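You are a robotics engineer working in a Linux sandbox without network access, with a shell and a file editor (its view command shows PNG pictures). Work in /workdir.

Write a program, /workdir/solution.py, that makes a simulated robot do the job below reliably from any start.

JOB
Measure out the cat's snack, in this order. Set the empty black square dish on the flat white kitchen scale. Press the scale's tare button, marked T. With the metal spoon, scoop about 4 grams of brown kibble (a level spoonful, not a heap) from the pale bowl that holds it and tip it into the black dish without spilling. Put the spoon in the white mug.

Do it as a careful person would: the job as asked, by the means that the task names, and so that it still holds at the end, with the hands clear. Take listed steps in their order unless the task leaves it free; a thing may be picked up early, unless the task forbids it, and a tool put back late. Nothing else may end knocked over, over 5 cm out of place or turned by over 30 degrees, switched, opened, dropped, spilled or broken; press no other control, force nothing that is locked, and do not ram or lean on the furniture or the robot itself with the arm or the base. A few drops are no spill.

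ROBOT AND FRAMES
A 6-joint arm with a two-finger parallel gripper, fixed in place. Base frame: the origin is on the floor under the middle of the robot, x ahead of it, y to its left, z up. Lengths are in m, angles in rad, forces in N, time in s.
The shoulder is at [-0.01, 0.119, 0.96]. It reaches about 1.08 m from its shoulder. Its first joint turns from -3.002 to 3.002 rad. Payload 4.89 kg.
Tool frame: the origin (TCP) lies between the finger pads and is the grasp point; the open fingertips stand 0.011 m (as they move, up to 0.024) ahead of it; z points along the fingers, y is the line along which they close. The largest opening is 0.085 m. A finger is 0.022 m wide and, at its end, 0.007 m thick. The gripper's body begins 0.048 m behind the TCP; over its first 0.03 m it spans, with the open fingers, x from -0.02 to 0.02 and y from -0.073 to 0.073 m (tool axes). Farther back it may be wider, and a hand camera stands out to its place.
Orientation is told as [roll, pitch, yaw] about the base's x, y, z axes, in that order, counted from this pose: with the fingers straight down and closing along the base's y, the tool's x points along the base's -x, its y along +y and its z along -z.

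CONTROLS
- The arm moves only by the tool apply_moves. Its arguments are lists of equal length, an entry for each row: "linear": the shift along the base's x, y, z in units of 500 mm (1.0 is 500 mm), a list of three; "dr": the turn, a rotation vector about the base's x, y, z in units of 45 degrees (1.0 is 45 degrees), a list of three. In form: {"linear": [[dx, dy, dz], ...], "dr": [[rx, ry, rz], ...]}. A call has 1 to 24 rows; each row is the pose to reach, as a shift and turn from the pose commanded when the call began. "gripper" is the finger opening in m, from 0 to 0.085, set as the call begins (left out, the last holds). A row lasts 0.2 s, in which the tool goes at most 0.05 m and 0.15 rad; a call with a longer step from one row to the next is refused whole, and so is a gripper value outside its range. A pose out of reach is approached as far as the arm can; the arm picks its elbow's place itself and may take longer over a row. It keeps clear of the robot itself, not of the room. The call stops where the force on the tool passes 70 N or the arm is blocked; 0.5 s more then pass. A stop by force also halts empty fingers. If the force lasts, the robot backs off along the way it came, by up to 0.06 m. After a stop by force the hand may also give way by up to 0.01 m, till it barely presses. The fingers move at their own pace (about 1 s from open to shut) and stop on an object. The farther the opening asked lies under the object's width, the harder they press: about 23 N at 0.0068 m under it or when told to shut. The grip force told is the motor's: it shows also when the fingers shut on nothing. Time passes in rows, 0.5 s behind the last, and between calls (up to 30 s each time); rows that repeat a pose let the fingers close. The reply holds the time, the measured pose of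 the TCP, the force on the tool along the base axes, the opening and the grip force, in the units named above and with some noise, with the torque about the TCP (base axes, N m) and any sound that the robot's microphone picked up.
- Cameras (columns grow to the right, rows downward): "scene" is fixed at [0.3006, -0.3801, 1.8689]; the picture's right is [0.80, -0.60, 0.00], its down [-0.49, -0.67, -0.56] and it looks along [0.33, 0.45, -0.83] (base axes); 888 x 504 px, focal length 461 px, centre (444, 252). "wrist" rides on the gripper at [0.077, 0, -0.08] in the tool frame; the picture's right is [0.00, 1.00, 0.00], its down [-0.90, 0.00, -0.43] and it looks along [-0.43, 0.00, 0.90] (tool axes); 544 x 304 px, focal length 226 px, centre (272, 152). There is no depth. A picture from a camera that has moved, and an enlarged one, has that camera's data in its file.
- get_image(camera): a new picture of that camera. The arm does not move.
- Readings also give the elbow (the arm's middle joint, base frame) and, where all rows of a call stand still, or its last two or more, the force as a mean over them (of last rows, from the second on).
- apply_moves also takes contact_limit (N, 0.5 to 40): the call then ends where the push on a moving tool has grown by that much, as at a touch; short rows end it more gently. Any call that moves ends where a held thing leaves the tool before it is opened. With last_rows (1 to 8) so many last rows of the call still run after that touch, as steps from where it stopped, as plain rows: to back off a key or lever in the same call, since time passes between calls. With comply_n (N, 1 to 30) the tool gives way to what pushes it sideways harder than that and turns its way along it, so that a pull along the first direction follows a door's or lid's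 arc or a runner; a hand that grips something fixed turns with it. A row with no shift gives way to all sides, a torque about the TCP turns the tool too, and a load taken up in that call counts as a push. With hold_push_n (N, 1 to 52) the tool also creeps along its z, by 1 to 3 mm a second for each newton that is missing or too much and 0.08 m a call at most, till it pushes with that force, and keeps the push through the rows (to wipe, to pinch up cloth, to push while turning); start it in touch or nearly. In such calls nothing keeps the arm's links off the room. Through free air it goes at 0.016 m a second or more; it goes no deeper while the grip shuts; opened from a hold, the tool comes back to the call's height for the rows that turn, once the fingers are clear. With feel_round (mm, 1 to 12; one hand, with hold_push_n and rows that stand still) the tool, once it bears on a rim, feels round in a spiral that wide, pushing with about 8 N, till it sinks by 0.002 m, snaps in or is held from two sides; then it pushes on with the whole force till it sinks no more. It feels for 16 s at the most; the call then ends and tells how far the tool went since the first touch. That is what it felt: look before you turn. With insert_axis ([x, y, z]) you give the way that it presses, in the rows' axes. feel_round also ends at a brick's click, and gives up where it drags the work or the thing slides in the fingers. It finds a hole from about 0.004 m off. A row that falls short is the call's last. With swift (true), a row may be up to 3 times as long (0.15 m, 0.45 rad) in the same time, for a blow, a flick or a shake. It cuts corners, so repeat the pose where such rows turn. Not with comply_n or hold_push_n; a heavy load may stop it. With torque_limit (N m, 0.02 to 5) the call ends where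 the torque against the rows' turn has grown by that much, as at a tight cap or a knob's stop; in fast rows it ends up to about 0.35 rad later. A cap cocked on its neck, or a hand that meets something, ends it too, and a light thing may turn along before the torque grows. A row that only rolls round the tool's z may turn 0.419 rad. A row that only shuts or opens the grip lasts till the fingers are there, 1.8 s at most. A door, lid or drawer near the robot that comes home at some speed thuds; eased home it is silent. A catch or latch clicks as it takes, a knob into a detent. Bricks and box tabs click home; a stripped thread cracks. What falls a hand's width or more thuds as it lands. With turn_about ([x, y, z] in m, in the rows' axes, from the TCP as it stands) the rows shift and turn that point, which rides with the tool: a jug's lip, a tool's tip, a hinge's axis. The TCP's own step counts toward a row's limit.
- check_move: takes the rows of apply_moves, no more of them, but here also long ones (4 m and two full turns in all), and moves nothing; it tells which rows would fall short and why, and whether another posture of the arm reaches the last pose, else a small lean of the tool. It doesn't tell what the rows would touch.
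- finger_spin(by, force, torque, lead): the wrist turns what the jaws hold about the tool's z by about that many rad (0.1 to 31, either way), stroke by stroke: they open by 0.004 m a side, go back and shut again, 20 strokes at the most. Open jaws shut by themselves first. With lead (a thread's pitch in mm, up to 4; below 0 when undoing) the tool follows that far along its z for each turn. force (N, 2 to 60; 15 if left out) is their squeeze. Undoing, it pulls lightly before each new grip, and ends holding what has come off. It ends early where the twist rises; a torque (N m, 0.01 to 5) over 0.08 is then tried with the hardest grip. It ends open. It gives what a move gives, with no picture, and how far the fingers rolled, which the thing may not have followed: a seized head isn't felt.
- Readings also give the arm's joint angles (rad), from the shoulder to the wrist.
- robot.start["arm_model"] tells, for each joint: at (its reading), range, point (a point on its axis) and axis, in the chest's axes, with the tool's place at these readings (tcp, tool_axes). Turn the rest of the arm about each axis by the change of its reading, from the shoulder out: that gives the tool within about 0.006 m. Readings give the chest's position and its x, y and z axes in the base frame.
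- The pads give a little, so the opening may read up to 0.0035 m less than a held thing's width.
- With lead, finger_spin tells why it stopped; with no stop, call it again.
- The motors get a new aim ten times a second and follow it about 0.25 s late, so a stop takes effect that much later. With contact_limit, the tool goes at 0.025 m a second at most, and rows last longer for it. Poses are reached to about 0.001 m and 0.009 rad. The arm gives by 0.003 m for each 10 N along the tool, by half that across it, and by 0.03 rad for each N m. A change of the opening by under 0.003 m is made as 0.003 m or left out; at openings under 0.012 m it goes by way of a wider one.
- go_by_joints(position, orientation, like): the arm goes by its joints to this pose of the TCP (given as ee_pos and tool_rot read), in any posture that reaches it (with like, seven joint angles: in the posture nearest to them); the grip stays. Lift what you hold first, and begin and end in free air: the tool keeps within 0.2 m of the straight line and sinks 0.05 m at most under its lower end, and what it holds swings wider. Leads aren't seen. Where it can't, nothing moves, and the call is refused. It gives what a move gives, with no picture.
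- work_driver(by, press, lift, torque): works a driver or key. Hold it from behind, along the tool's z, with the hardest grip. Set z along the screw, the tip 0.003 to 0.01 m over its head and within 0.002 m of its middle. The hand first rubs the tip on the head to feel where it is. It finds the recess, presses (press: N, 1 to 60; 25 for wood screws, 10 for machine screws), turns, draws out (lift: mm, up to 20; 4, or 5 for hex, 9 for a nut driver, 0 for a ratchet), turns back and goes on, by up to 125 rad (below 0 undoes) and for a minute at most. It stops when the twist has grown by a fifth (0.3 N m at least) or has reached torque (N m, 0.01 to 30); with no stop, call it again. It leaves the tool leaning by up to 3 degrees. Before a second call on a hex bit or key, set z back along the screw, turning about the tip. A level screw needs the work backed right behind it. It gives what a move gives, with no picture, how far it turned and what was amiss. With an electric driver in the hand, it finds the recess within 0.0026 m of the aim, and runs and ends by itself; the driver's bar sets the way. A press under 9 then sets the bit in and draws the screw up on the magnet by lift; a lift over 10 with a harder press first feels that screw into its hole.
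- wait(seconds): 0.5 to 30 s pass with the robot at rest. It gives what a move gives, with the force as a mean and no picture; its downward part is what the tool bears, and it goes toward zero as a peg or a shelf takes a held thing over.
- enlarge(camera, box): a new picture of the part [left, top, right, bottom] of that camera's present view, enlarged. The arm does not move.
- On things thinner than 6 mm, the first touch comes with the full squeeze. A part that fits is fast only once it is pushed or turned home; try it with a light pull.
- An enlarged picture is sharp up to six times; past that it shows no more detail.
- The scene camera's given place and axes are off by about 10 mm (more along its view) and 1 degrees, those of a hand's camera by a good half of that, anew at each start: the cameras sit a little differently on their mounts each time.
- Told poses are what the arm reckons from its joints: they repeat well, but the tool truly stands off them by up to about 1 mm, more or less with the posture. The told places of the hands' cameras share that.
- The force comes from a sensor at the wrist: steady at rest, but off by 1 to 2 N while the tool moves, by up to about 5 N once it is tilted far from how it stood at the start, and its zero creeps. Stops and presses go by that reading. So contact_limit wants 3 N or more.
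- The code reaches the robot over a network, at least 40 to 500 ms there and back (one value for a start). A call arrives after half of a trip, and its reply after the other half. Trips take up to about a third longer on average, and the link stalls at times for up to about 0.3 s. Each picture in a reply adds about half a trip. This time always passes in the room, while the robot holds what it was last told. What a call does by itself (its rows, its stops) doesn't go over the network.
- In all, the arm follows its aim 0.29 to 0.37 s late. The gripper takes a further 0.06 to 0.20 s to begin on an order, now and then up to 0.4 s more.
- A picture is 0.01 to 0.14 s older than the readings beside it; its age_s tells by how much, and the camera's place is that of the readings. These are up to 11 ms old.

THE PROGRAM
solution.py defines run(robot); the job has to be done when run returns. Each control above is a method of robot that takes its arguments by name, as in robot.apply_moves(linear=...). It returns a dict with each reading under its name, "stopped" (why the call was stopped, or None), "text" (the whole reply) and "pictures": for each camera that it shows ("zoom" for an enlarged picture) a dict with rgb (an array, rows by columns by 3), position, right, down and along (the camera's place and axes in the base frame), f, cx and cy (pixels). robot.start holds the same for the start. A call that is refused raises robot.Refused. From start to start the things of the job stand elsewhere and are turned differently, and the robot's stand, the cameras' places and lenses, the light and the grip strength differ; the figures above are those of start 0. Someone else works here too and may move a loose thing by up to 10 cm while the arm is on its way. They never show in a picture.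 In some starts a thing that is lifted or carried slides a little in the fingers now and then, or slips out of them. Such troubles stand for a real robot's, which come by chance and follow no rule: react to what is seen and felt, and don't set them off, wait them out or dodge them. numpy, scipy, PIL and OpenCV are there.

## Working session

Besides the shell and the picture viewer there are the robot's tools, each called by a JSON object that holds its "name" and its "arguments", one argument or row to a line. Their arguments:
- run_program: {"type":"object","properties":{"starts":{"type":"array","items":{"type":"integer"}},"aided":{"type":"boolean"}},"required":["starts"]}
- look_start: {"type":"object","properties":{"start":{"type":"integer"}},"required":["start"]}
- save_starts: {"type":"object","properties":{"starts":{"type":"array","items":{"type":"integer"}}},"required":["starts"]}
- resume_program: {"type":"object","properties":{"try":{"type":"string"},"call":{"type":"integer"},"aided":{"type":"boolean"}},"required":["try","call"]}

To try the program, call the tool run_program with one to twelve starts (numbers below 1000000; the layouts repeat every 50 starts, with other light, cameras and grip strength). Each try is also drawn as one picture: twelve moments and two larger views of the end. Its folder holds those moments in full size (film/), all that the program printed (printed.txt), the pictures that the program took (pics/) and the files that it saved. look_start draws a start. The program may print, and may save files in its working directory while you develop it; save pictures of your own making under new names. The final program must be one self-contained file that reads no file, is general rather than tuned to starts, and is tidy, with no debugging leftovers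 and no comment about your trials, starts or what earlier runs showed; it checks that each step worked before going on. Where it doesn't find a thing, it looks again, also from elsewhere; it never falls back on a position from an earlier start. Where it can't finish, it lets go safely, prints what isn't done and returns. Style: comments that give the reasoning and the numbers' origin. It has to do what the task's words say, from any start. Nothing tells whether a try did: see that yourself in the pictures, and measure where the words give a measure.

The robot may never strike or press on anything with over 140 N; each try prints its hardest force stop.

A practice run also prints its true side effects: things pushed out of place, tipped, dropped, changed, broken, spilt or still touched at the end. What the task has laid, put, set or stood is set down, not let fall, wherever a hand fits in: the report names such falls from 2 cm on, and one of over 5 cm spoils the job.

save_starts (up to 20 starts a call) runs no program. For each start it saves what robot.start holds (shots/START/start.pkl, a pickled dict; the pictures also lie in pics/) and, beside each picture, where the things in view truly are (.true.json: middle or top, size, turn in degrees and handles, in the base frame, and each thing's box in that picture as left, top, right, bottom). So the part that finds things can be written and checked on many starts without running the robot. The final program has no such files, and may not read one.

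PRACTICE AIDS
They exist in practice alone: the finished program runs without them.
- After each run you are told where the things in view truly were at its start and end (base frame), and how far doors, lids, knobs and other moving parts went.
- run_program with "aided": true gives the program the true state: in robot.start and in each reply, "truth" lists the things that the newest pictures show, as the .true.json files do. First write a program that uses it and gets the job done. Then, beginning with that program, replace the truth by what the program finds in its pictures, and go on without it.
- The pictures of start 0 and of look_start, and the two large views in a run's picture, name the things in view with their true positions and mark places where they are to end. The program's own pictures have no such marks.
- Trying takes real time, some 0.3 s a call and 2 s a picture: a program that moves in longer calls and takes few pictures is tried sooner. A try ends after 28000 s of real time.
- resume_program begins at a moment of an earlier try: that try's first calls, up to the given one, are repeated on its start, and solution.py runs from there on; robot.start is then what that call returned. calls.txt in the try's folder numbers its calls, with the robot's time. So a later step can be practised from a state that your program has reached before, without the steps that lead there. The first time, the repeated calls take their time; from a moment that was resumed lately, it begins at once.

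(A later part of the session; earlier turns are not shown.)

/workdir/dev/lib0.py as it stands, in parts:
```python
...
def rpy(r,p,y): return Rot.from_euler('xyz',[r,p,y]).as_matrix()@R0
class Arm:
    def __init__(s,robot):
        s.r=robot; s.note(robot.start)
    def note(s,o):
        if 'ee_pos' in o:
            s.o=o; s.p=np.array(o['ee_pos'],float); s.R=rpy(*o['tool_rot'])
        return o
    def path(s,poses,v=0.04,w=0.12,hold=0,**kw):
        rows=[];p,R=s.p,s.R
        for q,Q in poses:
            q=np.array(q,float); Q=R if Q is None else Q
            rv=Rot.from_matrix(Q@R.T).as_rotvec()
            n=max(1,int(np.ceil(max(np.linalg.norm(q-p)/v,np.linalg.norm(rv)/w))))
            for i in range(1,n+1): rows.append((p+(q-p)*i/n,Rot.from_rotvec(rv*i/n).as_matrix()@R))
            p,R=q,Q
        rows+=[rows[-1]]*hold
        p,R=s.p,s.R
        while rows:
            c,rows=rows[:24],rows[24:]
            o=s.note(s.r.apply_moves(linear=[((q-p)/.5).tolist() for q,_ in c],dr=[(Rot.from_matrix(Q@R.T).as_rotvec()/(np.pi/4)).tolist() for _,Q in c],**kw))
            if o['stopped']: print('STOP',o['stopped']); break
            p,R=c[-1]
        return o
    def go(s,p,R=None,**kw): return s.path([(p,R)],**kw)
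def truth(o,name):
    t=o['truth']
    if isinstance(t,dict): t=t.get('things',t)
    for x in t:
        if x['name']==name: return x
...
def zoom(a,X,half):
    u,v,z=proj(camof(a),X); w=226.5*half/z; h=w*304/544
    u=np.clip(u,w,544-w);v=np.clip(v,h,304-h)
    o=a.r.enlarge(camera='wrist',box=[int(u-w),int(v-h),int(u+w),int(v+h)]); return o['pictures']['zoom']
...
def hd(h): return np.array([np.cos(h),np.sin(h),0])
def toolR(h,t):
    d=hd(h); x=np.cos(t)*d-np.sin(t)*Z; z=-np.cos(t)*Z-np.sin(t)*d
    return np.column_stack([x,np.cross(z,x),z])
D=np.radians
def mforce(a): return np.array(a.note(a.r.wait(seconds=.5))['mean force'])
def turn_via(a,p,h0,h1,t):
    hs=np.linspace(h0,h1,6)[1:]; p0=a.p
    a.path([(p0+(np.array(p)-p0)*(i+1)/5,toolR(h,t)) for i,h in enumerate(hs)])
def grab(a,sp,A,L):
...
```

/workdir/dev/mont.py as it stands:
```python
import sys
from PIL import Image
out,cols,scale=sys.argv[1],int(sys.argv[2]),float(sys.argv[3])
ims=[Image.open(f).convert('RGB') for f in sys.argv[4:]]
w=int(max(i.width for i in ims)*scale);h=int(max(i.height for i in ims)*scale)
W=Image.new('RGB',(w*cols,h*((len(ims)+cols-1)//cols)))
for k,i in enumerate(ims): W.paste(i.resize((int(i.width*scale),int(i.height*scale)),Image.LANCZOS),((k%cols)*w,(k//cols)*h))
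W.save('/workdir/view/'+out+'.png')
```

View /workdir/view/a.png

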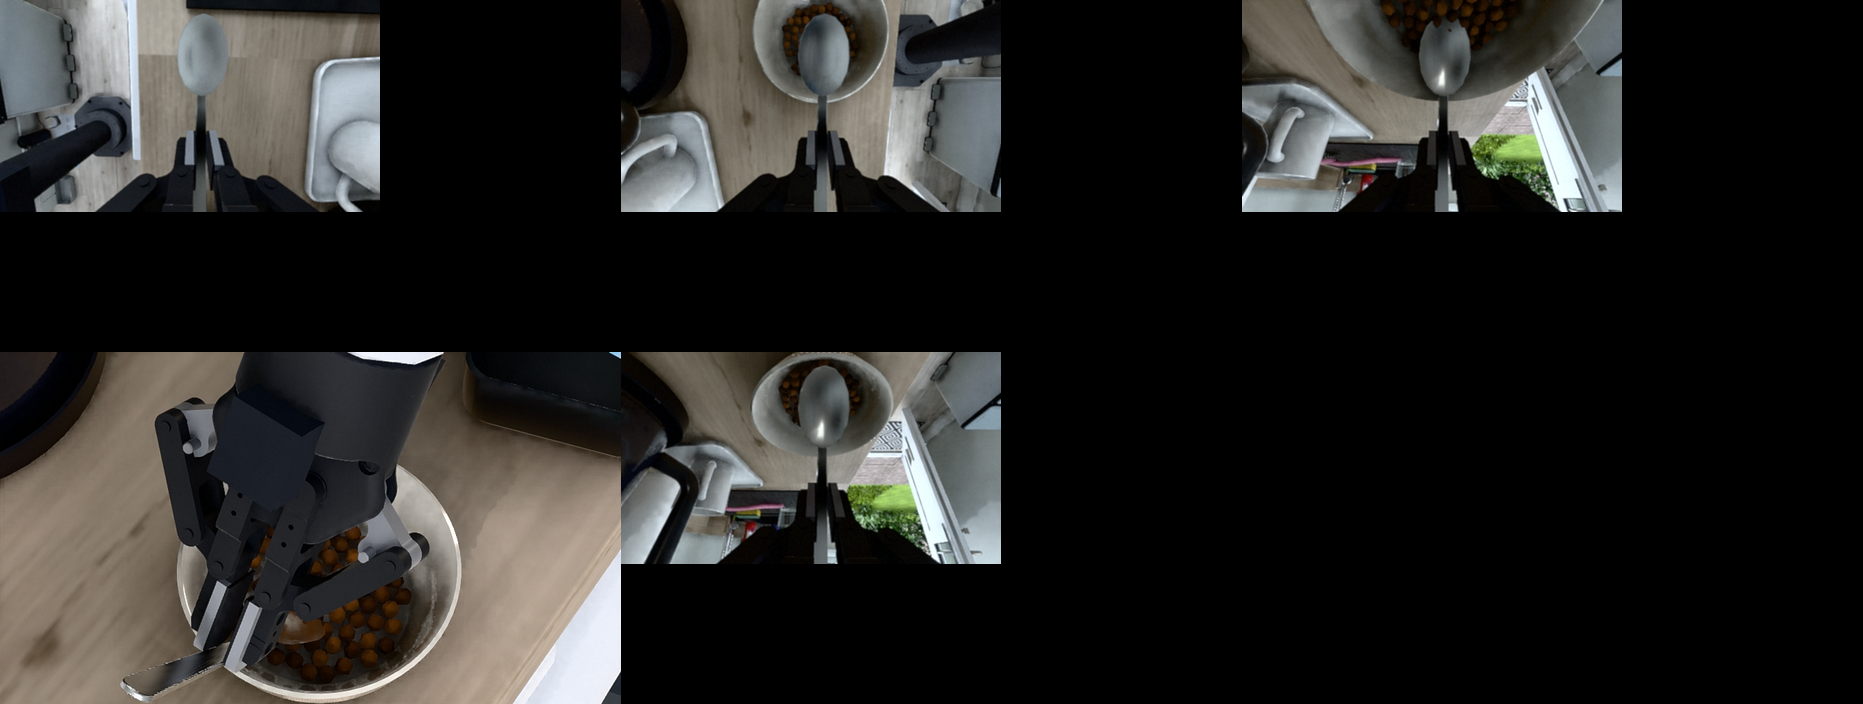

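```bash
cd /workdir && head -22 runs/005_start4/calls.txt | tr '\n' ';' && python3 - <<'E'
s=open('dev/lib0.py').read()
s=s.replace("""        s.r=robot; s.note(robot.start)
""","""        s.r=robot; s.note(robot.start); s.cp,s.cR=s.p,s.R
""")
s=s.replace("rows=[];p,R=s.p,s.R","rows=[];p,R=s.cp,s.cR").replace("""        p,R=s.p,s.R
        while rows""","""        p,R=s.cp,s.cR
        while rows""").replace("""            if o['stopped']: print('STOP',o['stopped']); break
            p,R=c[-1]
""","""            if o['stopped']:
                print('STOP',o['stopped'][:40]); s.cp,s.cR=s.p,(c[-1][1] if np.allclose(c[-1][1],R) else s.R); break
            p,R=c[-1]; s.cp,s.cR=p,R
""")
open('dev/lib0.py','w').write(s)
E
cat dev/lib0.py > solution.py; cat >> solution.py <<'E'
def run(robot):
    a=Arm(robot)
    T={n:truth(robot.start,n) for n in ['dessert spoon','cat bowl']}
    A=D(15)
    h,tt=grab(a,T['dessert spoon'],A,0.095)
    C=np.array(T['cat bowl']['centre']); H=D(270); d=hd(H)
    def pose(r,z,th):
        R=toolR(H,D(th)-A); t=C+d*r/1000; t[2]=0.91+z/1000; return t-R@tt,R
    turn_via(a,pose(0,90,0)[0],h,H,-A)
    robot.wait(seconds=.5)
    V=[([(-20,9,45),(38,9,38)],0.012,[(44,12,28),(49,19,18),(53,30,10),(50,45,0)]),
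       ([(-20,9,45),(10,9,33),(40,10.5,25)],0.012,[(46,14,21),(50,22,15),(53,32,9),(50,45,0)]),
       ([(-20,9,45),(10,9,33),(40,10.5,25)],0.045,[(46,14,21),(50,22,15),(53,32,9),(50,45,0)]),
       ([(-25,8,48),(10,8,33),(42,9.5,26)],0.012,[(48,13,22),(52,21,15),(56,32,9),(54,45,0)]),
       ([(-25,8,48),(10,8,33),(42,9.5,26)],0.025,[(48,13,22),(52,21,15),(56,32,9),(54,45,0)]),
       ]
    for push,v,up in V:
        a.path([pose(-15,45,45),pose(push[0][0],20,push[0][2])]); a.go(*pose(*push[0]),v=0.005)
        o=a.path([pose(*q) for q in push[1:]],v=v); f1=o['contact_force']; e=a.p+a.R@tt-C
        o=a.path([pose(*q) for q in up],v=0.008,w=0.06)
        a.go(*pose(25,55,0),v=0.01)
        zoom(a,a.p+a.R@(tt*0.8),0.09)
        print(f1,round(e@d*1000,1),round((e[2]+.022)*1000,1),[(x['centre'],x['tilt'],x['yaw']) for x in (truth(a.o,'cat bowl'),truth(a.o,'dessert spoon'))])
        a.go(*pose(10,35,60),w=0.15)
E
```

```text
1 1.4 s apply_moves;2 4.9 s apply_moves;3 8.9 s apply_moves;4 10.0 s apply_moves;5 11.8 s apply_moves;6 13.1 s wait;7 15.7 s apply_moves;8 17.6 s apply_moves;9 18.8 s apply_moves;10 20.0 s wait;11 20.4 s get_image;12 26.2 s apply_moves;13 28.2 s apply_moves;14 28.4 s get_image;15 31.0 s apply_moves;16 33.1 s apply_moves;17 34.3 s wait;18 35.3 s apply_moves;19 36.5 s wait;20 37.6 s apply_moves;21 38.8 s wait;22 39.9 s apply_moves;
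```

{"name": "run_program", "arguments": {
  "starts": [4],
  "aided": true
}}

```text
start 4: the program ran to its end; ended at 97 s after 48 calls; force stops 0; side effects: spoon is still touched; picture: runs/006_start4/film.png
truly, at the start (base frame, m): feeder dish middle [0.592, -0.066, 0.932], turned -162.0 degrees; kitchen scale pan top [0.668, -0.31, 0.928], turned -90.0 degrees; kitchen scale tare button middle [0.564, -0.365, 0.929], slid to -0.0 (shut 0.0, open 0.002); dessert spoon middle [0.603, 0.329, 0.914], turned 1.0 degrees; cat bowl middle [0.62, 0.122, 0.932], turned 19.0 degrees; mug middle [0.816, 0.274, 0.96], turned -120.0 degrees; frother lid middle [0.785, -0.15, 1.098], turned -110.0 degrees; frothing jug middle [0.793, -0.128, 1.022], turned -110.0 degrees; milk frother start button middle [0.727, -0.129, 0.941], slid to -0.0 (shut 0.0, open 0.002); kitchen scale middle [0.65, -0.31, 0.919], turned -90.0 degrees; milk frother middle [0.785, -0.15, 0.939], turned -110.0 degrees
truly, at the end (base frame, m): feeder dish middle [0.592, -0.066, 0.932], turned -162.0 degrees; dessert spoon middle [0.62, 0.158, 1.023], turned 180.0 degrees; cat bowl middle [0.619, 0.095, 0.932], turned 19.0 degrees; mug middle [0.816, 0.274, 0.96], turned -120.0 degrees; kettle middle [0.852, 0.141, 1.024], turned 125.0 degrees; kettle lid middle [0.868, 0.118, 1.125], turned to -0.0 degrees (shut 0.0, open 82.0); kettle base middle [0.87, 0.115, 0.921], turned 125.0 degrees; washing machine soap drawer middle [0.649, 0.061, 0.758], slid to 0.0 (shut 0.0, open 0.2); small tray middle [0.835, 0.31, 0.916], turned -85.0 degrees; kettle switch middle [0.918, 0.216, 0.948], turned to 0.0 degrees (shut 0.0, open 14.0); frothing jug middle [0.793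, -0.128, 1.022], turned -110.0 degrees; frother lid middle [0.785, -0.15, 1.098], turned -110.0 degrees; milk frother middle [0.785, -0.15, 0.939], turned -110.0 degrees
truly, parts that move: kitchen scale tare button slides from 0 (shut) to 2 (open) mm: -0 at the start, -0 to -0 on the way, -0 at the end; milk frother start button slides from 0 (shut) to 2 (open) mm: -0 at the start, -0 to -0 on the way, -0 at the end; washing machine program dial turns from 0 (shut) to 315 (open) degrees: 0 at the start, 0 to 0 on the way, 0 at the end; kettle lid turns from 0 (shut) to 82 (open) degrees: -0 at the start, -0 to -0 on the way, -0 at the end; kettle switch turns from 0 (shut) to 14 (open) degrees: 0 at the start, 0 to 0 on the way, 0 at the end; dishwasher program dial turns from 0 (shut) to 240 (open) degrees: 0 at the start, 0 to 0 on the way, 0 at the end; washing machine soap drawer slides from 0 (shut) to 200 (open) mm: 0 at the start, 0 to 0 on the way, 0 at the end
STOP stopped in row 6: the force on the tool 
touch [-0.00020325  0.0004152  -0.00022923] [0.4, 0.0, -0.1]
[ 0.43 -0.14 -0.31]
0.01 34.4 [1.5, 0.1, 1.8] [0.00019675 0.0003152  0.00057077]
0.01 [ 0.42 -0.48 -0.83] [0.08712636 0.00020057 0.04242406]
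[0.9, 0.0, -0.8] 38.1 9.5 [([0.62, 0.101, 0.932], 0, 20.0), ([0.62, 0.187, 0.962], 6, 180.0)]
[0.6, 0.6, 0.2] 39.7 10.8 [([0.62, 0.101, 0.932], 0, 20.0), ([0.621, 0.188, 0.963], 16, -180.0)]
[0.1, 0.2, 0.4] 40.0 11.0 [([0.62, 0.101, 0.932], 0, 20.0), ([0.62, 0.187, 0.963], 16, -180.0)]
[0.0, 0.6, -0.5] 41.2 9.5 [([0.62, 0.101, 0.932], 0, 20.0), ([0.621, 0.188, 0.964], 18, -180.0)]
[0.3, 1.7, 3.3] 41.0 10.3 [([0.619, 0.095, 0.932], 0, 19.0), ([0.62, 0.188, 0.964], 18, -179.0)]
```

```bash
cd /workdir; R=$(ls -d runs/* | tail -1); python3 dev/mont.py a 3 1 $(ls $R/pics/*.png | grep -v 000_)
```

```text
(no output)
```

View /workdir/view/a.png

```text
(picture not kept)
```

```bash
cd /workdir; ls runs/004_start4/pics/*.png runs/006_start4/film; cat > dev/tri.py <<'E'
import json,numpy as np,glob
def L(f):
    d=json.load(open(f)); return {k:np.array(v) for k,v in d.items()}
def ray(p,u,v):
    d=p['along']+p['right']*(u-p['cx'])/p['f']+p['down']*(v-p['cy'])/p['f']; return d/np.linalg.norm(d)
def tri(obs):
    A=np.zeros((3,3));b=np.zeros(3)
    for p,u,v in obs:
        d=ray(p,u,v);M=np.eye(3)-np.outer(d,d);A+=M;b+=M@p['position']
    return np.linalg.solve(A,b)
fs=sorted(glob.glob('runs/004_start4/pics/*zoom.json'));P=[L(f) for f in fs]
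k=1.15
for a,b in [((325,856),(950,873)),((375,903),(1000,914)),((217,872),(840,887)),((266,1016),(893,1017)),((518,927),(1143,937)),((309,747),(961,744))]:
    print(tri([(P[6],a[0]/k,(a[1]-698)/k),(P[7],(b[0]-625)/k,(b[1]-698)/k)]))
# bowl side silhouette on the plane x = centre
p=P[3]
for u,v in [(176,444),(176,458),(150,478),(128,510),(107,570),(88,620),(538,448),(539,462),(565,484),(587,516),(606,570),(622,630)]:
    d=ray(p,u/k,(v-349)/k);X=p['position']+d*(0.62-p['position'][0])/d[0];print((X[1:]-[.122,.91]).round(4))
p=P[1]
for u,v in [(887,176),(887,195),(890,232),(960,186),(1020,180),(1140,180),(1190,187),(1245,228)]:
    d=ray(p,(u-625)/k,v/k);X=p['position']+d*(0.603-p['position'][0])/d[0];print('sp',(X[1:]-[.329,.91]).round(4))
E
python3 dev/tri.py
```

```text
runs/004_start4/pics/000_scene.png
runs/004_start4/pics/000_wrist.png
runs/004_start4/pics/003_zoom.png
runs/004_start4/pics/005_zoom.png
runs/004_start4/pics/006_zoom.png
runs/004_start4/pics/008_zoom.png
runs/004_start4/pics/010_zoom.png
runs/004_start4/pics/014_zoom.png
runs/004_start4/pics/015_zoom.png
runs/004_start4/pics/017_zoom.png
runs/004_start4/pics/020_zoom.png
runs/004_start4/pics/023_zoom.png

runs/006_start4/film:
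00_0s.png
01_9s.png
02_26s.png
03_32s.png
04_44s.png
05_50s.png
06_61s.png
07_68s.png
08_79s.png
09_84s.png
10_96s.png
11_97s.png
[0.61563877 0.12424096 0.92406221]
[0.62667858 0.13665597 0.92297576]
[0.6195847  0.09758039 0.92260183]
[0.65476582 0.10956932 0.92379626]
[0.6320834  0.17193782 0.92517969]
[0.58839494 0.12358489 0.90710044]
[-0.0354  0.0017]
[-0.0353  0.0053]
[-0.0419  0.0104]
[-0.0473  0.0186]
[-0.0523  0.0339]
[-0.0567  0.0464]
[0.0575 0.002 ]
[0.0578 0.0056]
[0.0643 0.0112]
[0.0698 0.0193]
[0.0744 0.033 ]
[0.0782 0.048 ]
sp [0.0478 0.0034]
sp [0.0478 0.0061]
sp [0.0481 0.0114]
sp [0.0583 0.0048]
sp [0.0669 0.0039]
sp [0.0842 0.0038]
sp [0.0914 0.0048]
sp [0.0991 0.0106]
```

```bash
cd /workdir && cat dev/lib0.py > solution.py; cat >> solution.py <<'E'
def run(robot):
    a=Arm(robot)
    C=np.array(truth(robot.start,'cat bowl')['centre']); C[2]=0.91
    R=rpy(0,0,0)
    def touch(p,z0,z1):
        a.go([p[0],p[1],z0]); a.go([p[0],p[1],z1],v=0.001,contact_limit=3); f=mforce(a); q=a.p.copy(); a.go([p[0],p[1],z0]); return (q-C).round(4),f
    a.go([C[0],C[1]-0.1,1.05],R,gripper=0.0)
    print('counter',touch(C+[0,-0.1,0],0.942,0.925))
    a.go([C[0],C[1]-0.1,1.0]); a.go(C+[0,-0.02,0.09]); a.go(C+[0,-0.02,0.045]); a.go(C+[0,-0.02,0.039],v=0.001,contact_limit=3); print(a.p-C)
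    a.go(C+[0,0.02,0.039],v=0.01);a.go(C+[0,0,0.039],v=0.01)
    print('floor',touch(C,0.949,0.93))
    print('floor',touch(C+[0,0.015,0],0.949,0.93))
    a.go(C+[0,0.0,0.039]); a.go(C+[0,0.0,0.15]); zoom(a,C,0.12)
    print(truth(a.o,'cat bowl'))
    # calibration views of the scale
    B=np.array([0.564,-0.34,0.928])
    a.go(a.p,gripper=0.085)
    for yaw,dx,dy,h,pit in [(0,0.04,0,0.09,0),(0,0.0,0.13,0.15,0),(0,0.06,-0.12,0.15,0),(80,0,0.03,0.10,0),(80,0.08,-0.0,0.2,0),(-80,0,-0.03,0.10,0),(-80,-0.1,-0.0,0.1,0)]:
        a.go(B+[dx,dy,h],rpy(0,pit,D(yaw))); robot.get_image(camera='wrist')
    a.go([0.6,0.122,1.15],rpy(0,0,0))
    for dy in (-0.07,0.07):
        a.go([0.63,0.122+dy,1.03]); zoom(a,C+[0,0,0.015],0.1)
E
```

```text
(no output)
```

{"name": "run_program", "arguments": {
  "starts": [4],
  "aided": true
}}

```text
start 4: the program ran to its end; ended at 64 s after 42 calls; force stops 0; side effects: none; picture: runs/007_start4/film.png
truly, at the start (base frame, m): feeder dish middle [0.592, -0.066, 0.932], turned -162.0 degrees; kitchen scale pan top [0.668, -0.31, 0.928], turned -90.0 degrees; kitchen scale tare button middle [0.564, -0.365, 0.929], slid to -0.0 (shut 0.0, open 0.002); dessert spoon middle [0.603, 0.329, 0.914], turned 1.0 degrees; cat bowl middle [0.62, 0.122, 0.932], turned 19.0 degrees; mug middle [0.816, 0.274, 0.96], turned -120.0 degrees; frother lid middle [0.785, -0.15, 1.098], turned -110.0 degrees; frothing jug middle [0.793, -0.128, 1.022], turned -110.0 degrees; milk frother start button middle [0.727, -0.129, 0.941], slid to -0.0 (shut 0.0, open 0.002); kitchen scale middle [0.65, -0.31, 0.919], turned -90.0 degrees; milk frother middle [0.785, -0.15, 0.939], turned -110.0 degrees
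truly, at the end (base frame, m): feeder dish middle [0.592, -0.066, 0.932], turned -162.0 degrees; kitchen scale tare button middle [0.564, -0.365, 0.929], slid to -0.0 (shut 0.0, open 0.002); dessert spoon middle [0.603, 0.329, 0.914], turned 1.0 degrees; cat bowl middle [0.62, 0.122, 0.932], turned 19.0 degrees; mug middle [0.816, 0.274, 0.96], turned -120.0 degrees; kettle middle [0.852, 0.141, 1.024], turned 125.0 degrees; small tray middle [0.835, 0.31, 0.916], turned -85.0 degrees; kettle lid middle [0.868, 0.118, 1.125], turned to -0.0 degrees (shut 0.0, open 82.0); kettle base middle [0.87, 0.115, 0.921], turned 125.0 degrees; kettle switch middle [0.918, 0.216, 0.948], turned to 0.0 degrees (shut 0.0, open 14.0); washing machine soap drawer middle [0.649, 0.061, 0.758], slid to 0.0 (shut 0.0, open 0.2); milk frother start button middle [0.727, -0.129, 0.941], slid to -0.0 (shut 0.0, open 0.002); frothing jug middle [0.793, -0.128, 1.022], turned -110.0 degrees; frother lid middle [0.785, -0.15, 1.098], turned -110.0 degrees; milk frother middle [0.785, -0.15, 0.939], turned -110.0 degrees; kitchen roll middle [1.025, 0.385, 1.025], turned -90.0 degrees
truly, parts that move: kitchen scale tare button slides from 0 (shut) to 2 (open) mm: -0 at the start, -0 to -0 on the way, -0 at the end; milk frother start button slides from 0 (shut) to 2 (open) mm: -0 at the start, -0 to -0 on the way, -0 at the end; kettle lid turns from 0 (shut) to 82 (open) degrees: -0 at the start, -0 to -0 on the way, -0 at the end; washing machine soap drawer slides from 0 (shut) to 200 (open) mm: 0 at the start, 0 to 0 on the way, 0 at the end; washing machine program dial turns from 0 (shut) to 315 (open) degrees: 0 at the start, 0 to 0 on the way, 0 at the end; kettle switch turns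 from 0 (shut) to 14 (open) degrees: 0 at the start, 0 to 0 on the way, 0 at the end; microwave door turns from 0 (shut) to 100 (open) degrees: 0 at the start, 0 to 0 on the way, 0 at the end; microwave timer dial turns from 0 (shut) to 300 (open) degrees: 0 at the start, 0 to 0 on the way, 0 at the end
STOP stopped in row 10: the force on the tool
counter (array([ 0.0005, -0.0998,  0.0246]), array([-0.01,  0.13,  0.31]))
[-0.0005 -0.0203  0.0388]
STOP stopped in row 8: the force on the tool 
floor (array([0.0001, 0.0001, 0.0348]), array([-0.14,  0.27,  1.93]))
STOP stopped in row 8: the force on the tool 
floor (array([-0.0002,  0.0151,  0.0342]), array([0.45, 0.02, 2.08]))
{'name': 'cat bowl', 'centre': [0.62, 0.122, 0.932], 'size': [0.132, 0.129, 0.043], 'yaw': 19.0, 'tilt': 0, 'foot_top_z': [0.91, 0.953]}
```

```bash
cd /workdir; R=$(ls -d runs/* | tail -1); python3 dev/mont.py a 3 1 $(ls $R/pics/*.png | grep -v 000_)
```

```text
(no output)
```

View /workdir/view/a.png

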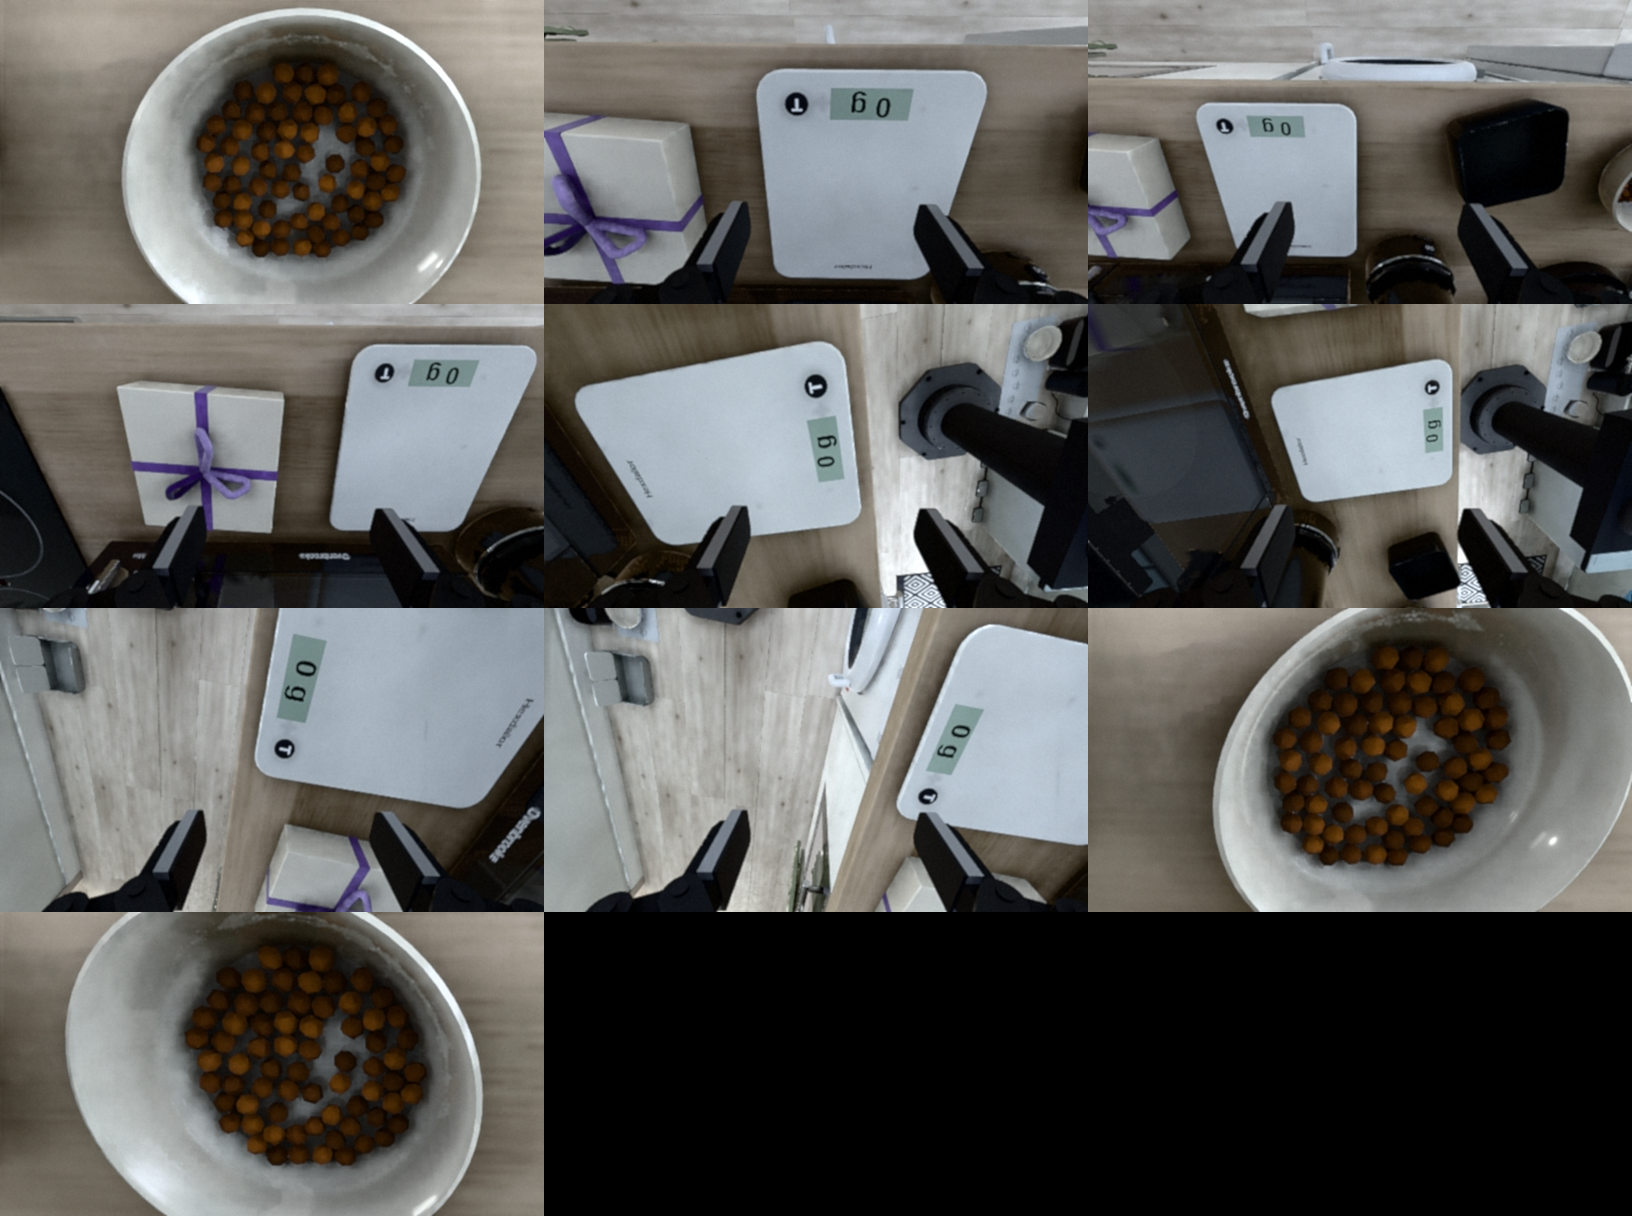

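```bash
cd /workdir && cat > dev/vis0.py <<'E'
import json,glob,cv2,numpy as np
from PIL import Image
from scipy.spatial.transform import Rotation as Rot
from scipy.optimize import least_squares
from scipy import ndimage as ndi
def load(f):
    d={k:(np.array(v) if isinstance(v,list) else v) for k,v in json.load(open(f[:-4]+'.json')).items()}
    d['rgb']=np.array(Image.open(f).convert('RGB')); return d
class View:
    def __init__(s,p,m=np.zeros(6)):
        s.pic=p;s.rgb=p['rgb'].astype(np.float32); A=np.column_stack([p['right'],p['down'],p['along']])
        s.o=p['position']+A@m[:3]; s.A=A@Rot.from_rotvec(m[3:6]).as_matrix(); s.f=p['f']*(1+(m[6] if len(m)>6 else 0)); s.c=np.array([p['cx'],p['cy']])-0.5
    def px(s,X):
        q=(np.asarray(X)-s.o)@s.A; return s.c+s.f*q[...,:2]/q[...,2:]
    def ray(s,uv):
        q=(np.asarray(uv)-s.c)/s.f; return np.concatenate([q,np.ones_like(q[...,:1])],-1)@s.A.T
    def onz(s,uv,z):
        d=s.ray(uv); return s.o+d*((z-s.o[2])/d[...,2])[...,None]
    def sample(s,X,img=None):
        uv=s.px(X).astype(np.float32); return cv2.remap(s.rgb if img is None else img,uv[...,0],uv[...,1],cv2.INTER_CUBIC)
    def ortho(s,c,half,res):
        g=np.arange(-half,half,res); X=np.stack(np.broadcast_arrays(c[0]-g[:,None],c[1]-g[None,:],c[2]),-1); return s.sample(X)
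E
cat > dev/cal0.py <<'E'
import sys; sys.path.insert(0,'dev')
from vis0 import *
P=[load(f) for f in sorted(glob.glob('runs/007_start4/pics/*wrist.png'))[1:]]
W,H=0.0306,0.0128
def rect(W,H):
    t=np.linspace(-.8,.8,21);u=np.linspace(-.7,.7,9)
    p=[np.c_[0*t+H,t*W],np.c_[0*t-H,t*W],np.c_[u*H,0*u+W],np.c_[u*H,0*u-W]]
    n=[np.tile(v,(len(q),1)) for v,q in zip([(1,0),(-1,0),(0,1),(0,-1)],p)]
    return np.vstack(p),np.vstack(n).astype(float)
obs=[]
for p in P:
    v=View(p); c=np.array([.564,-.31,.928]); o=v.ortho(c,.04+.01,.0005)
    g=(o[...,1]-(o[...,0]+o[...,2])/2)>9; l,n=ndi.label(ndi.binary_fill_holes(g)); k=np.argmax(np.bincount(l.ravel())[1:])+1
    ij=np.argwhere(l==k).mean(0); c[:2]-=ij*.0005-.05
    q,n=rect(W,H); t=np.arange(-.0025,.0026,.0001)
    for it in range(2):
        X=np.concatenate([c[:2]+q[:,None]+n[:,None]*t[None,:,None],np.full((len(q),len(t),1),.928)],-1)
        y=v.sample(X).mean(-1); g=ndi.gaussian_filter1d(y,3,axis=1,order=1,mode='nearest'); j=g.argmax(1); e=t[j]
        c[:2]+=np.linalg.lstsq(n,e,rcond=None)[0]
    uv=v.px(X[np.arange(len(q)),j])
    b=c+[0,-.055,.0015]; o=v.ortho(b,.013,.0002).mean(-1); m=ndi.binary_fill_holes(o<(o.max()+o.min())/2); ij=np.argwhere(m).mean(0); b[:2]-=ij*.0002-.013
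    obs.append((p,uv,v.px(b))); print(c.round(4),b.round(4),np.sqrt(m.sum()/np.pi)*.2)
def res(x):
    r=[];cx,cy,z,th,W,H,bx,by=x[:8]; q,n=rect(W,H); R=np.array([[np.cos(th),-np.sin(th)],[np.sin(th),np.cos(th)]])
    for p,uv,b in obs:
        v=View(p,x[8:]); e=(((v.onz(uv,z)[:,:2]-[cx,cy])@R-q)*n).sum(1); r+=list(e*1000/4); r+=list((v.onz(b,z+.0015)[:2]-[cx+bx,cy+by])*1000)
    return np.r_[r,x[8:11]/.006*.2,x[11:14]/.01*.2]
for nf in (6,7):
    s=least_squares(res,np.r_[.564,-.31,.928,0,W,H,0,-.055,np.zeros(nf)],x_scale=.001,loss='soft_l1',f_scale=.1)
    print(s.x.round(4),s.cost, np.abs(s.fun[:-6].reshape(len(obs),-1)[:,-2:]).round(2).tolist())
    if nf==6: np.save('dev/m4.npy',s.x[8:])
m=np.load('dev/m4.npy')
Zs=[View(load(f),m) for f in sorted(glob.glob('runs/007_start4/pics/*zoom.png'))]
# kibble height by plane sweep, in rings
for r0,r1 in [(0,.015),(.015,.025),(.025,.033),(.033,.042)]:
    sc=[]
    zs=np.arange(.912,.935,.0005)
    for z in zs:
        a,b=[v.ortho([.62,.122,z],.05,.0004) for v in Zs[1:]]
        g=np.arange(-.05,.05,.0004);rr=np.hypot(*np.meshgrid(g,g));k=(rr>=r0)&(rr<r1)
        fa,fb=[((x[...,0]-x[...,2])/(x.sum(-1)+10))[k] for x in (a,b)]; sc.append(np.corrcoef(fa,fb)[0,1])
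    print(r0,r1,zs[np.argmax(sc)]-.91,max(sc))
Image.fromarray(np.hstack([v.ortho([.62,.122,z],.07,.00028) for v,z in zip([Zs[0],Zs[0],Zs[1]],[.953,.925,.925])]).clip(0,255).astype('uint8')).save('view/a.png')
p=load('runs/004_start4/pics/008_zoom.png');v=View(p,m)
g=np.arange(-.075,.075,.00015);zz=np.arange(.96,.905,-.00015)
a=v.sample(np.stack(np.broadcast_arrays(.62,.122+g[None],zz[:,None]),-1))
v=View(load('runs/004_start4/pics/005_zoom.png'),m)
g=np.arange(0.02,.095,.000075)[:a.shape[1]];zz=np.arange(.925,.905,-.000075)
b=v.sample(np.stack(np.broadcast_arrays(.603,.329+g[None],zz[:,None]),-1))
v=View(load('runs/004_start4/pics/023_zoom.png'),m)
g=np.arange(-.1,.1,.0002)[:a.shape[1]];zz=np.arange(.578,.628,.0002)
c=v.sample(np.stack(np.broadcast_arrays(zz[:,None],.329+g[None],.916),-1))
Image.fromarray(np.vstack([a,b,c]).clip(0,255).astype('uint8')).save('view/b.png')
E
python3 dev/cal0.py
```

```text
[ 0.5682 -0.299   0.928 ] [ 0.5676 -0.3546  0.9295] 8.860471224961465
[ 0.5666 -0.2991  0.928 ] [ 0.5658 -0.353   0.9295] 8.646654038808814
[ 0.5689 -0.297   0.928 ] [ 0.5685 -0.3535  0.9295] 8.948409633470877
[ 0.5557 -0.3044  0.928 ] [ 0.5553 -0.36    0.9295] 8.751306109137083
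[ 0.5539 -0.3031  0.928 ] [ 0.554  -0.3589  0.9295] 8.574939283076915
[ 0.575  -0.3106  0.928 ] [ 0.5745 -0.3657  0.9295] 8.867653256800452
[ 0.5762 -0.3118  0.928 ] [ 0.5752 -0.367   0.9295] 8.954810245193393
[ 5.646e-01 -3.093e-01  9.253e-01  2.400e-03  2.990e-02  1.190e-02
 -0.000e+00 -5.500e-02 -7.900e-03 -4.200e-03  1.700e-03 -7.000e-04
 -8.400e-03 -1.190e-02] 1.0399957621803886 [[0.13, 0.03], [0.19, 0.23], [0.1, 0.74], [0.02, 0.44], [0.2, 0.28], [0.1, 0.11], [0.38, 0.38]]
[ 5.646e-01 -3.093e-01  9.248e-01  2.300e-03  2.990e-02  1.190e-02
 -0.000e+00 -5.500e-02 -7.900e-03 -4.400e-03  1.700e-03 -6.000e-04
 -8.300e-03 -1.190e-02  2.100e-03] 1.0371343433746547 [[0.13, 0.03], [0.18, 0.3], [0.1, 0.73], [0.02, 0.44], [0.22, 0.23], [0.1, 0.1], [0.39, 0.37]]
0 0.015 0.008499999999999286 0.8616034313450383
0.015 0.025 0.008499999999999286 0.880549468642526
0.025 0.033 0.008499999999999286 0.6978516303080763
0.033 0.042 0.008499999999999286 0.8111485805607257
```

View /workdir/view/a.png

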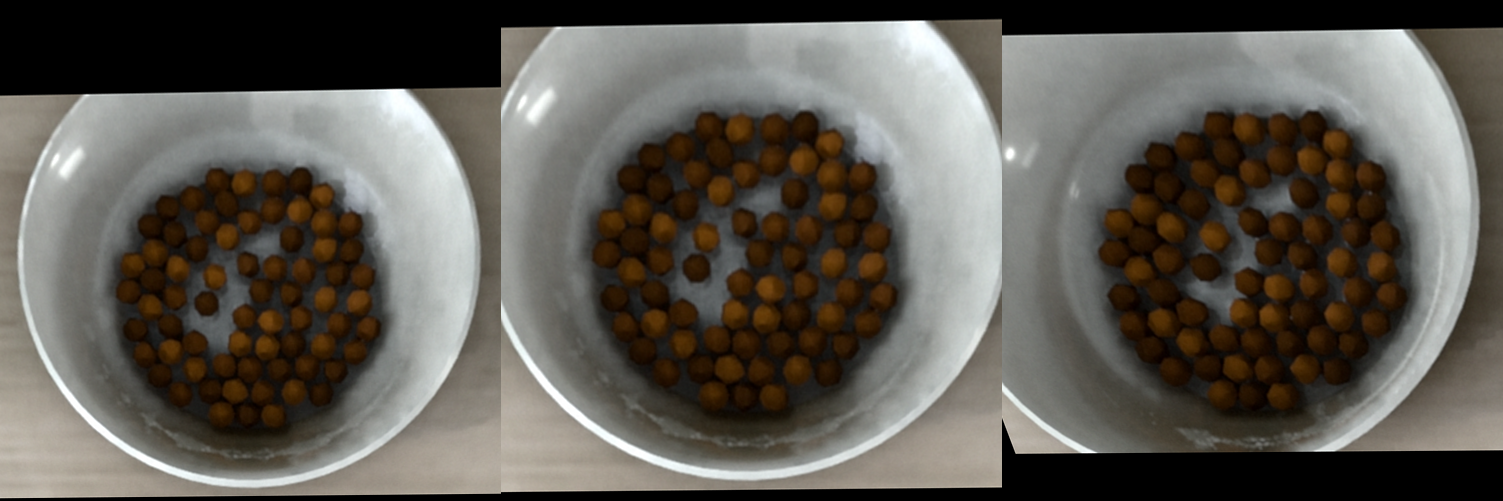

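View /workdir/view/b.png

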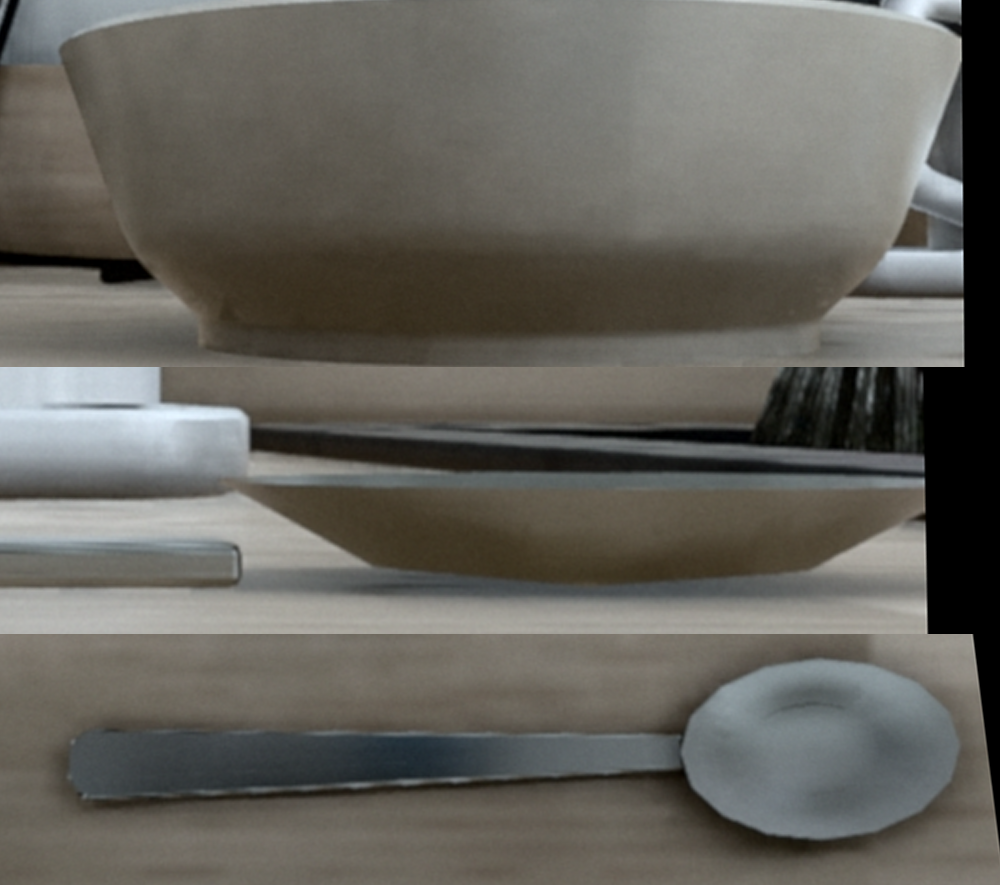

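```bash
cd /workdir && python3 -c "import mujoco" 2>&1 | tail -1; which gcc g++ cc clang; cat >> dev/lib0.py <<'E'
def thmin(r,z,m=2.0):
    for t in np.arange(0,80,0.25):
        if z+(r+61.5)*np.tan(D(t))-8.5/np.cos(D(t))>=43.5+m: return t
E
cat dev/lib0.py > solution.py; cat >> solution.py <<'E'
def run(robot):
    a=Arm(robot)
    T={n:truth(robot.start,n) for n in ['dessert spoon','cat bowl']}
    A=D(8)
    h,tt=grab(a,T['dessert spoon'],A,0.088)
    C=np.array(T['cat bowl']['centre']); H=D(270); d=hd(H)
    def pose(r,z,th=None):
        th=thmin(r,z) if th is None else th
        R=toolR(H,D(th)-A); t=C+d*r/1000; t[2]=0.91+z/1000; return t-R@tt,R
    def rep(tag):
        e=a.p+a.R@tt-C; b,s=truth(a.o,'cat bowl'),truth(a.o,'dessert spoon'); th=np.degrees(np.arcsin(-a.R[2,0])+A)
        print(tag,f"r{e@d*1000:.1f} z{(e[2]+.022)*1000:.1f} th{th:.1f}",a.o['contact_force'],b['centre'][:2],s['tilt'],s['foot_top_z'][0])
    turn_via(a,pose(0,90,0)[0],h,H,-A)
    robot.get_image(camera='wrist'); rep('level')
    for z0,v in [(9,0.008),(7.5,0.008),(7.5,0.03)]:
        C=np.array(truth(a.o,'cat bowl')['centre'])
        a.path([pose(-15,50,62),pose(-28,20,64)]); a.go(*pose(-25,z0,62),v=0.003); rep('down')
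        if v<0.01:
            a.path([pose(r,z0) for r in (-15,-5,5)],v=v); rep('mid')
            a.path([pose(r,z0) for r in (15,25,40)],v=v); rep('end')
        else: a.path([pose(r,z0) for r in (-10,10,40)],v=v,w=0.15); rep('end')
        zoom(a,a.p+a.R@(tt*0.8),0.09)
        a.path([pose(*q) for q in [(45,z0+3),(50,z0+8),(54,24)]],v=0.006,w=0.06); rep('up')
        zoom(a,a.p+a.R@(tt*0.8),0.09)
        a.path([pose(56,35),pose(50,48,2),pose(25,58,0)],v=0.01)
        zoom(a,a.p+a.R@(tt*0.8),0.09); rep('out')
        a.go(*pose(10,35,55),w=0.15)
E
```

```text
which: no gcc in (/usr/local/sbin:/usr/local/bin:/usr/sbin:/usr/bin:/sbin:/bin)
which: no g++ in (/usr/local/sbin:/usr/local/bin:/usr/sbin:/usr/bin:/sbin:/bin)
which: no cc in (/usr/local/sbin:/usr/local/bin:/usr/sbin:/usr/bin:/sbin:/bin)
which: no clang in (/usr/local/sbin:/usr/local/bin:/usr/sbin:/usr/bin:/sbin:/bin)
```

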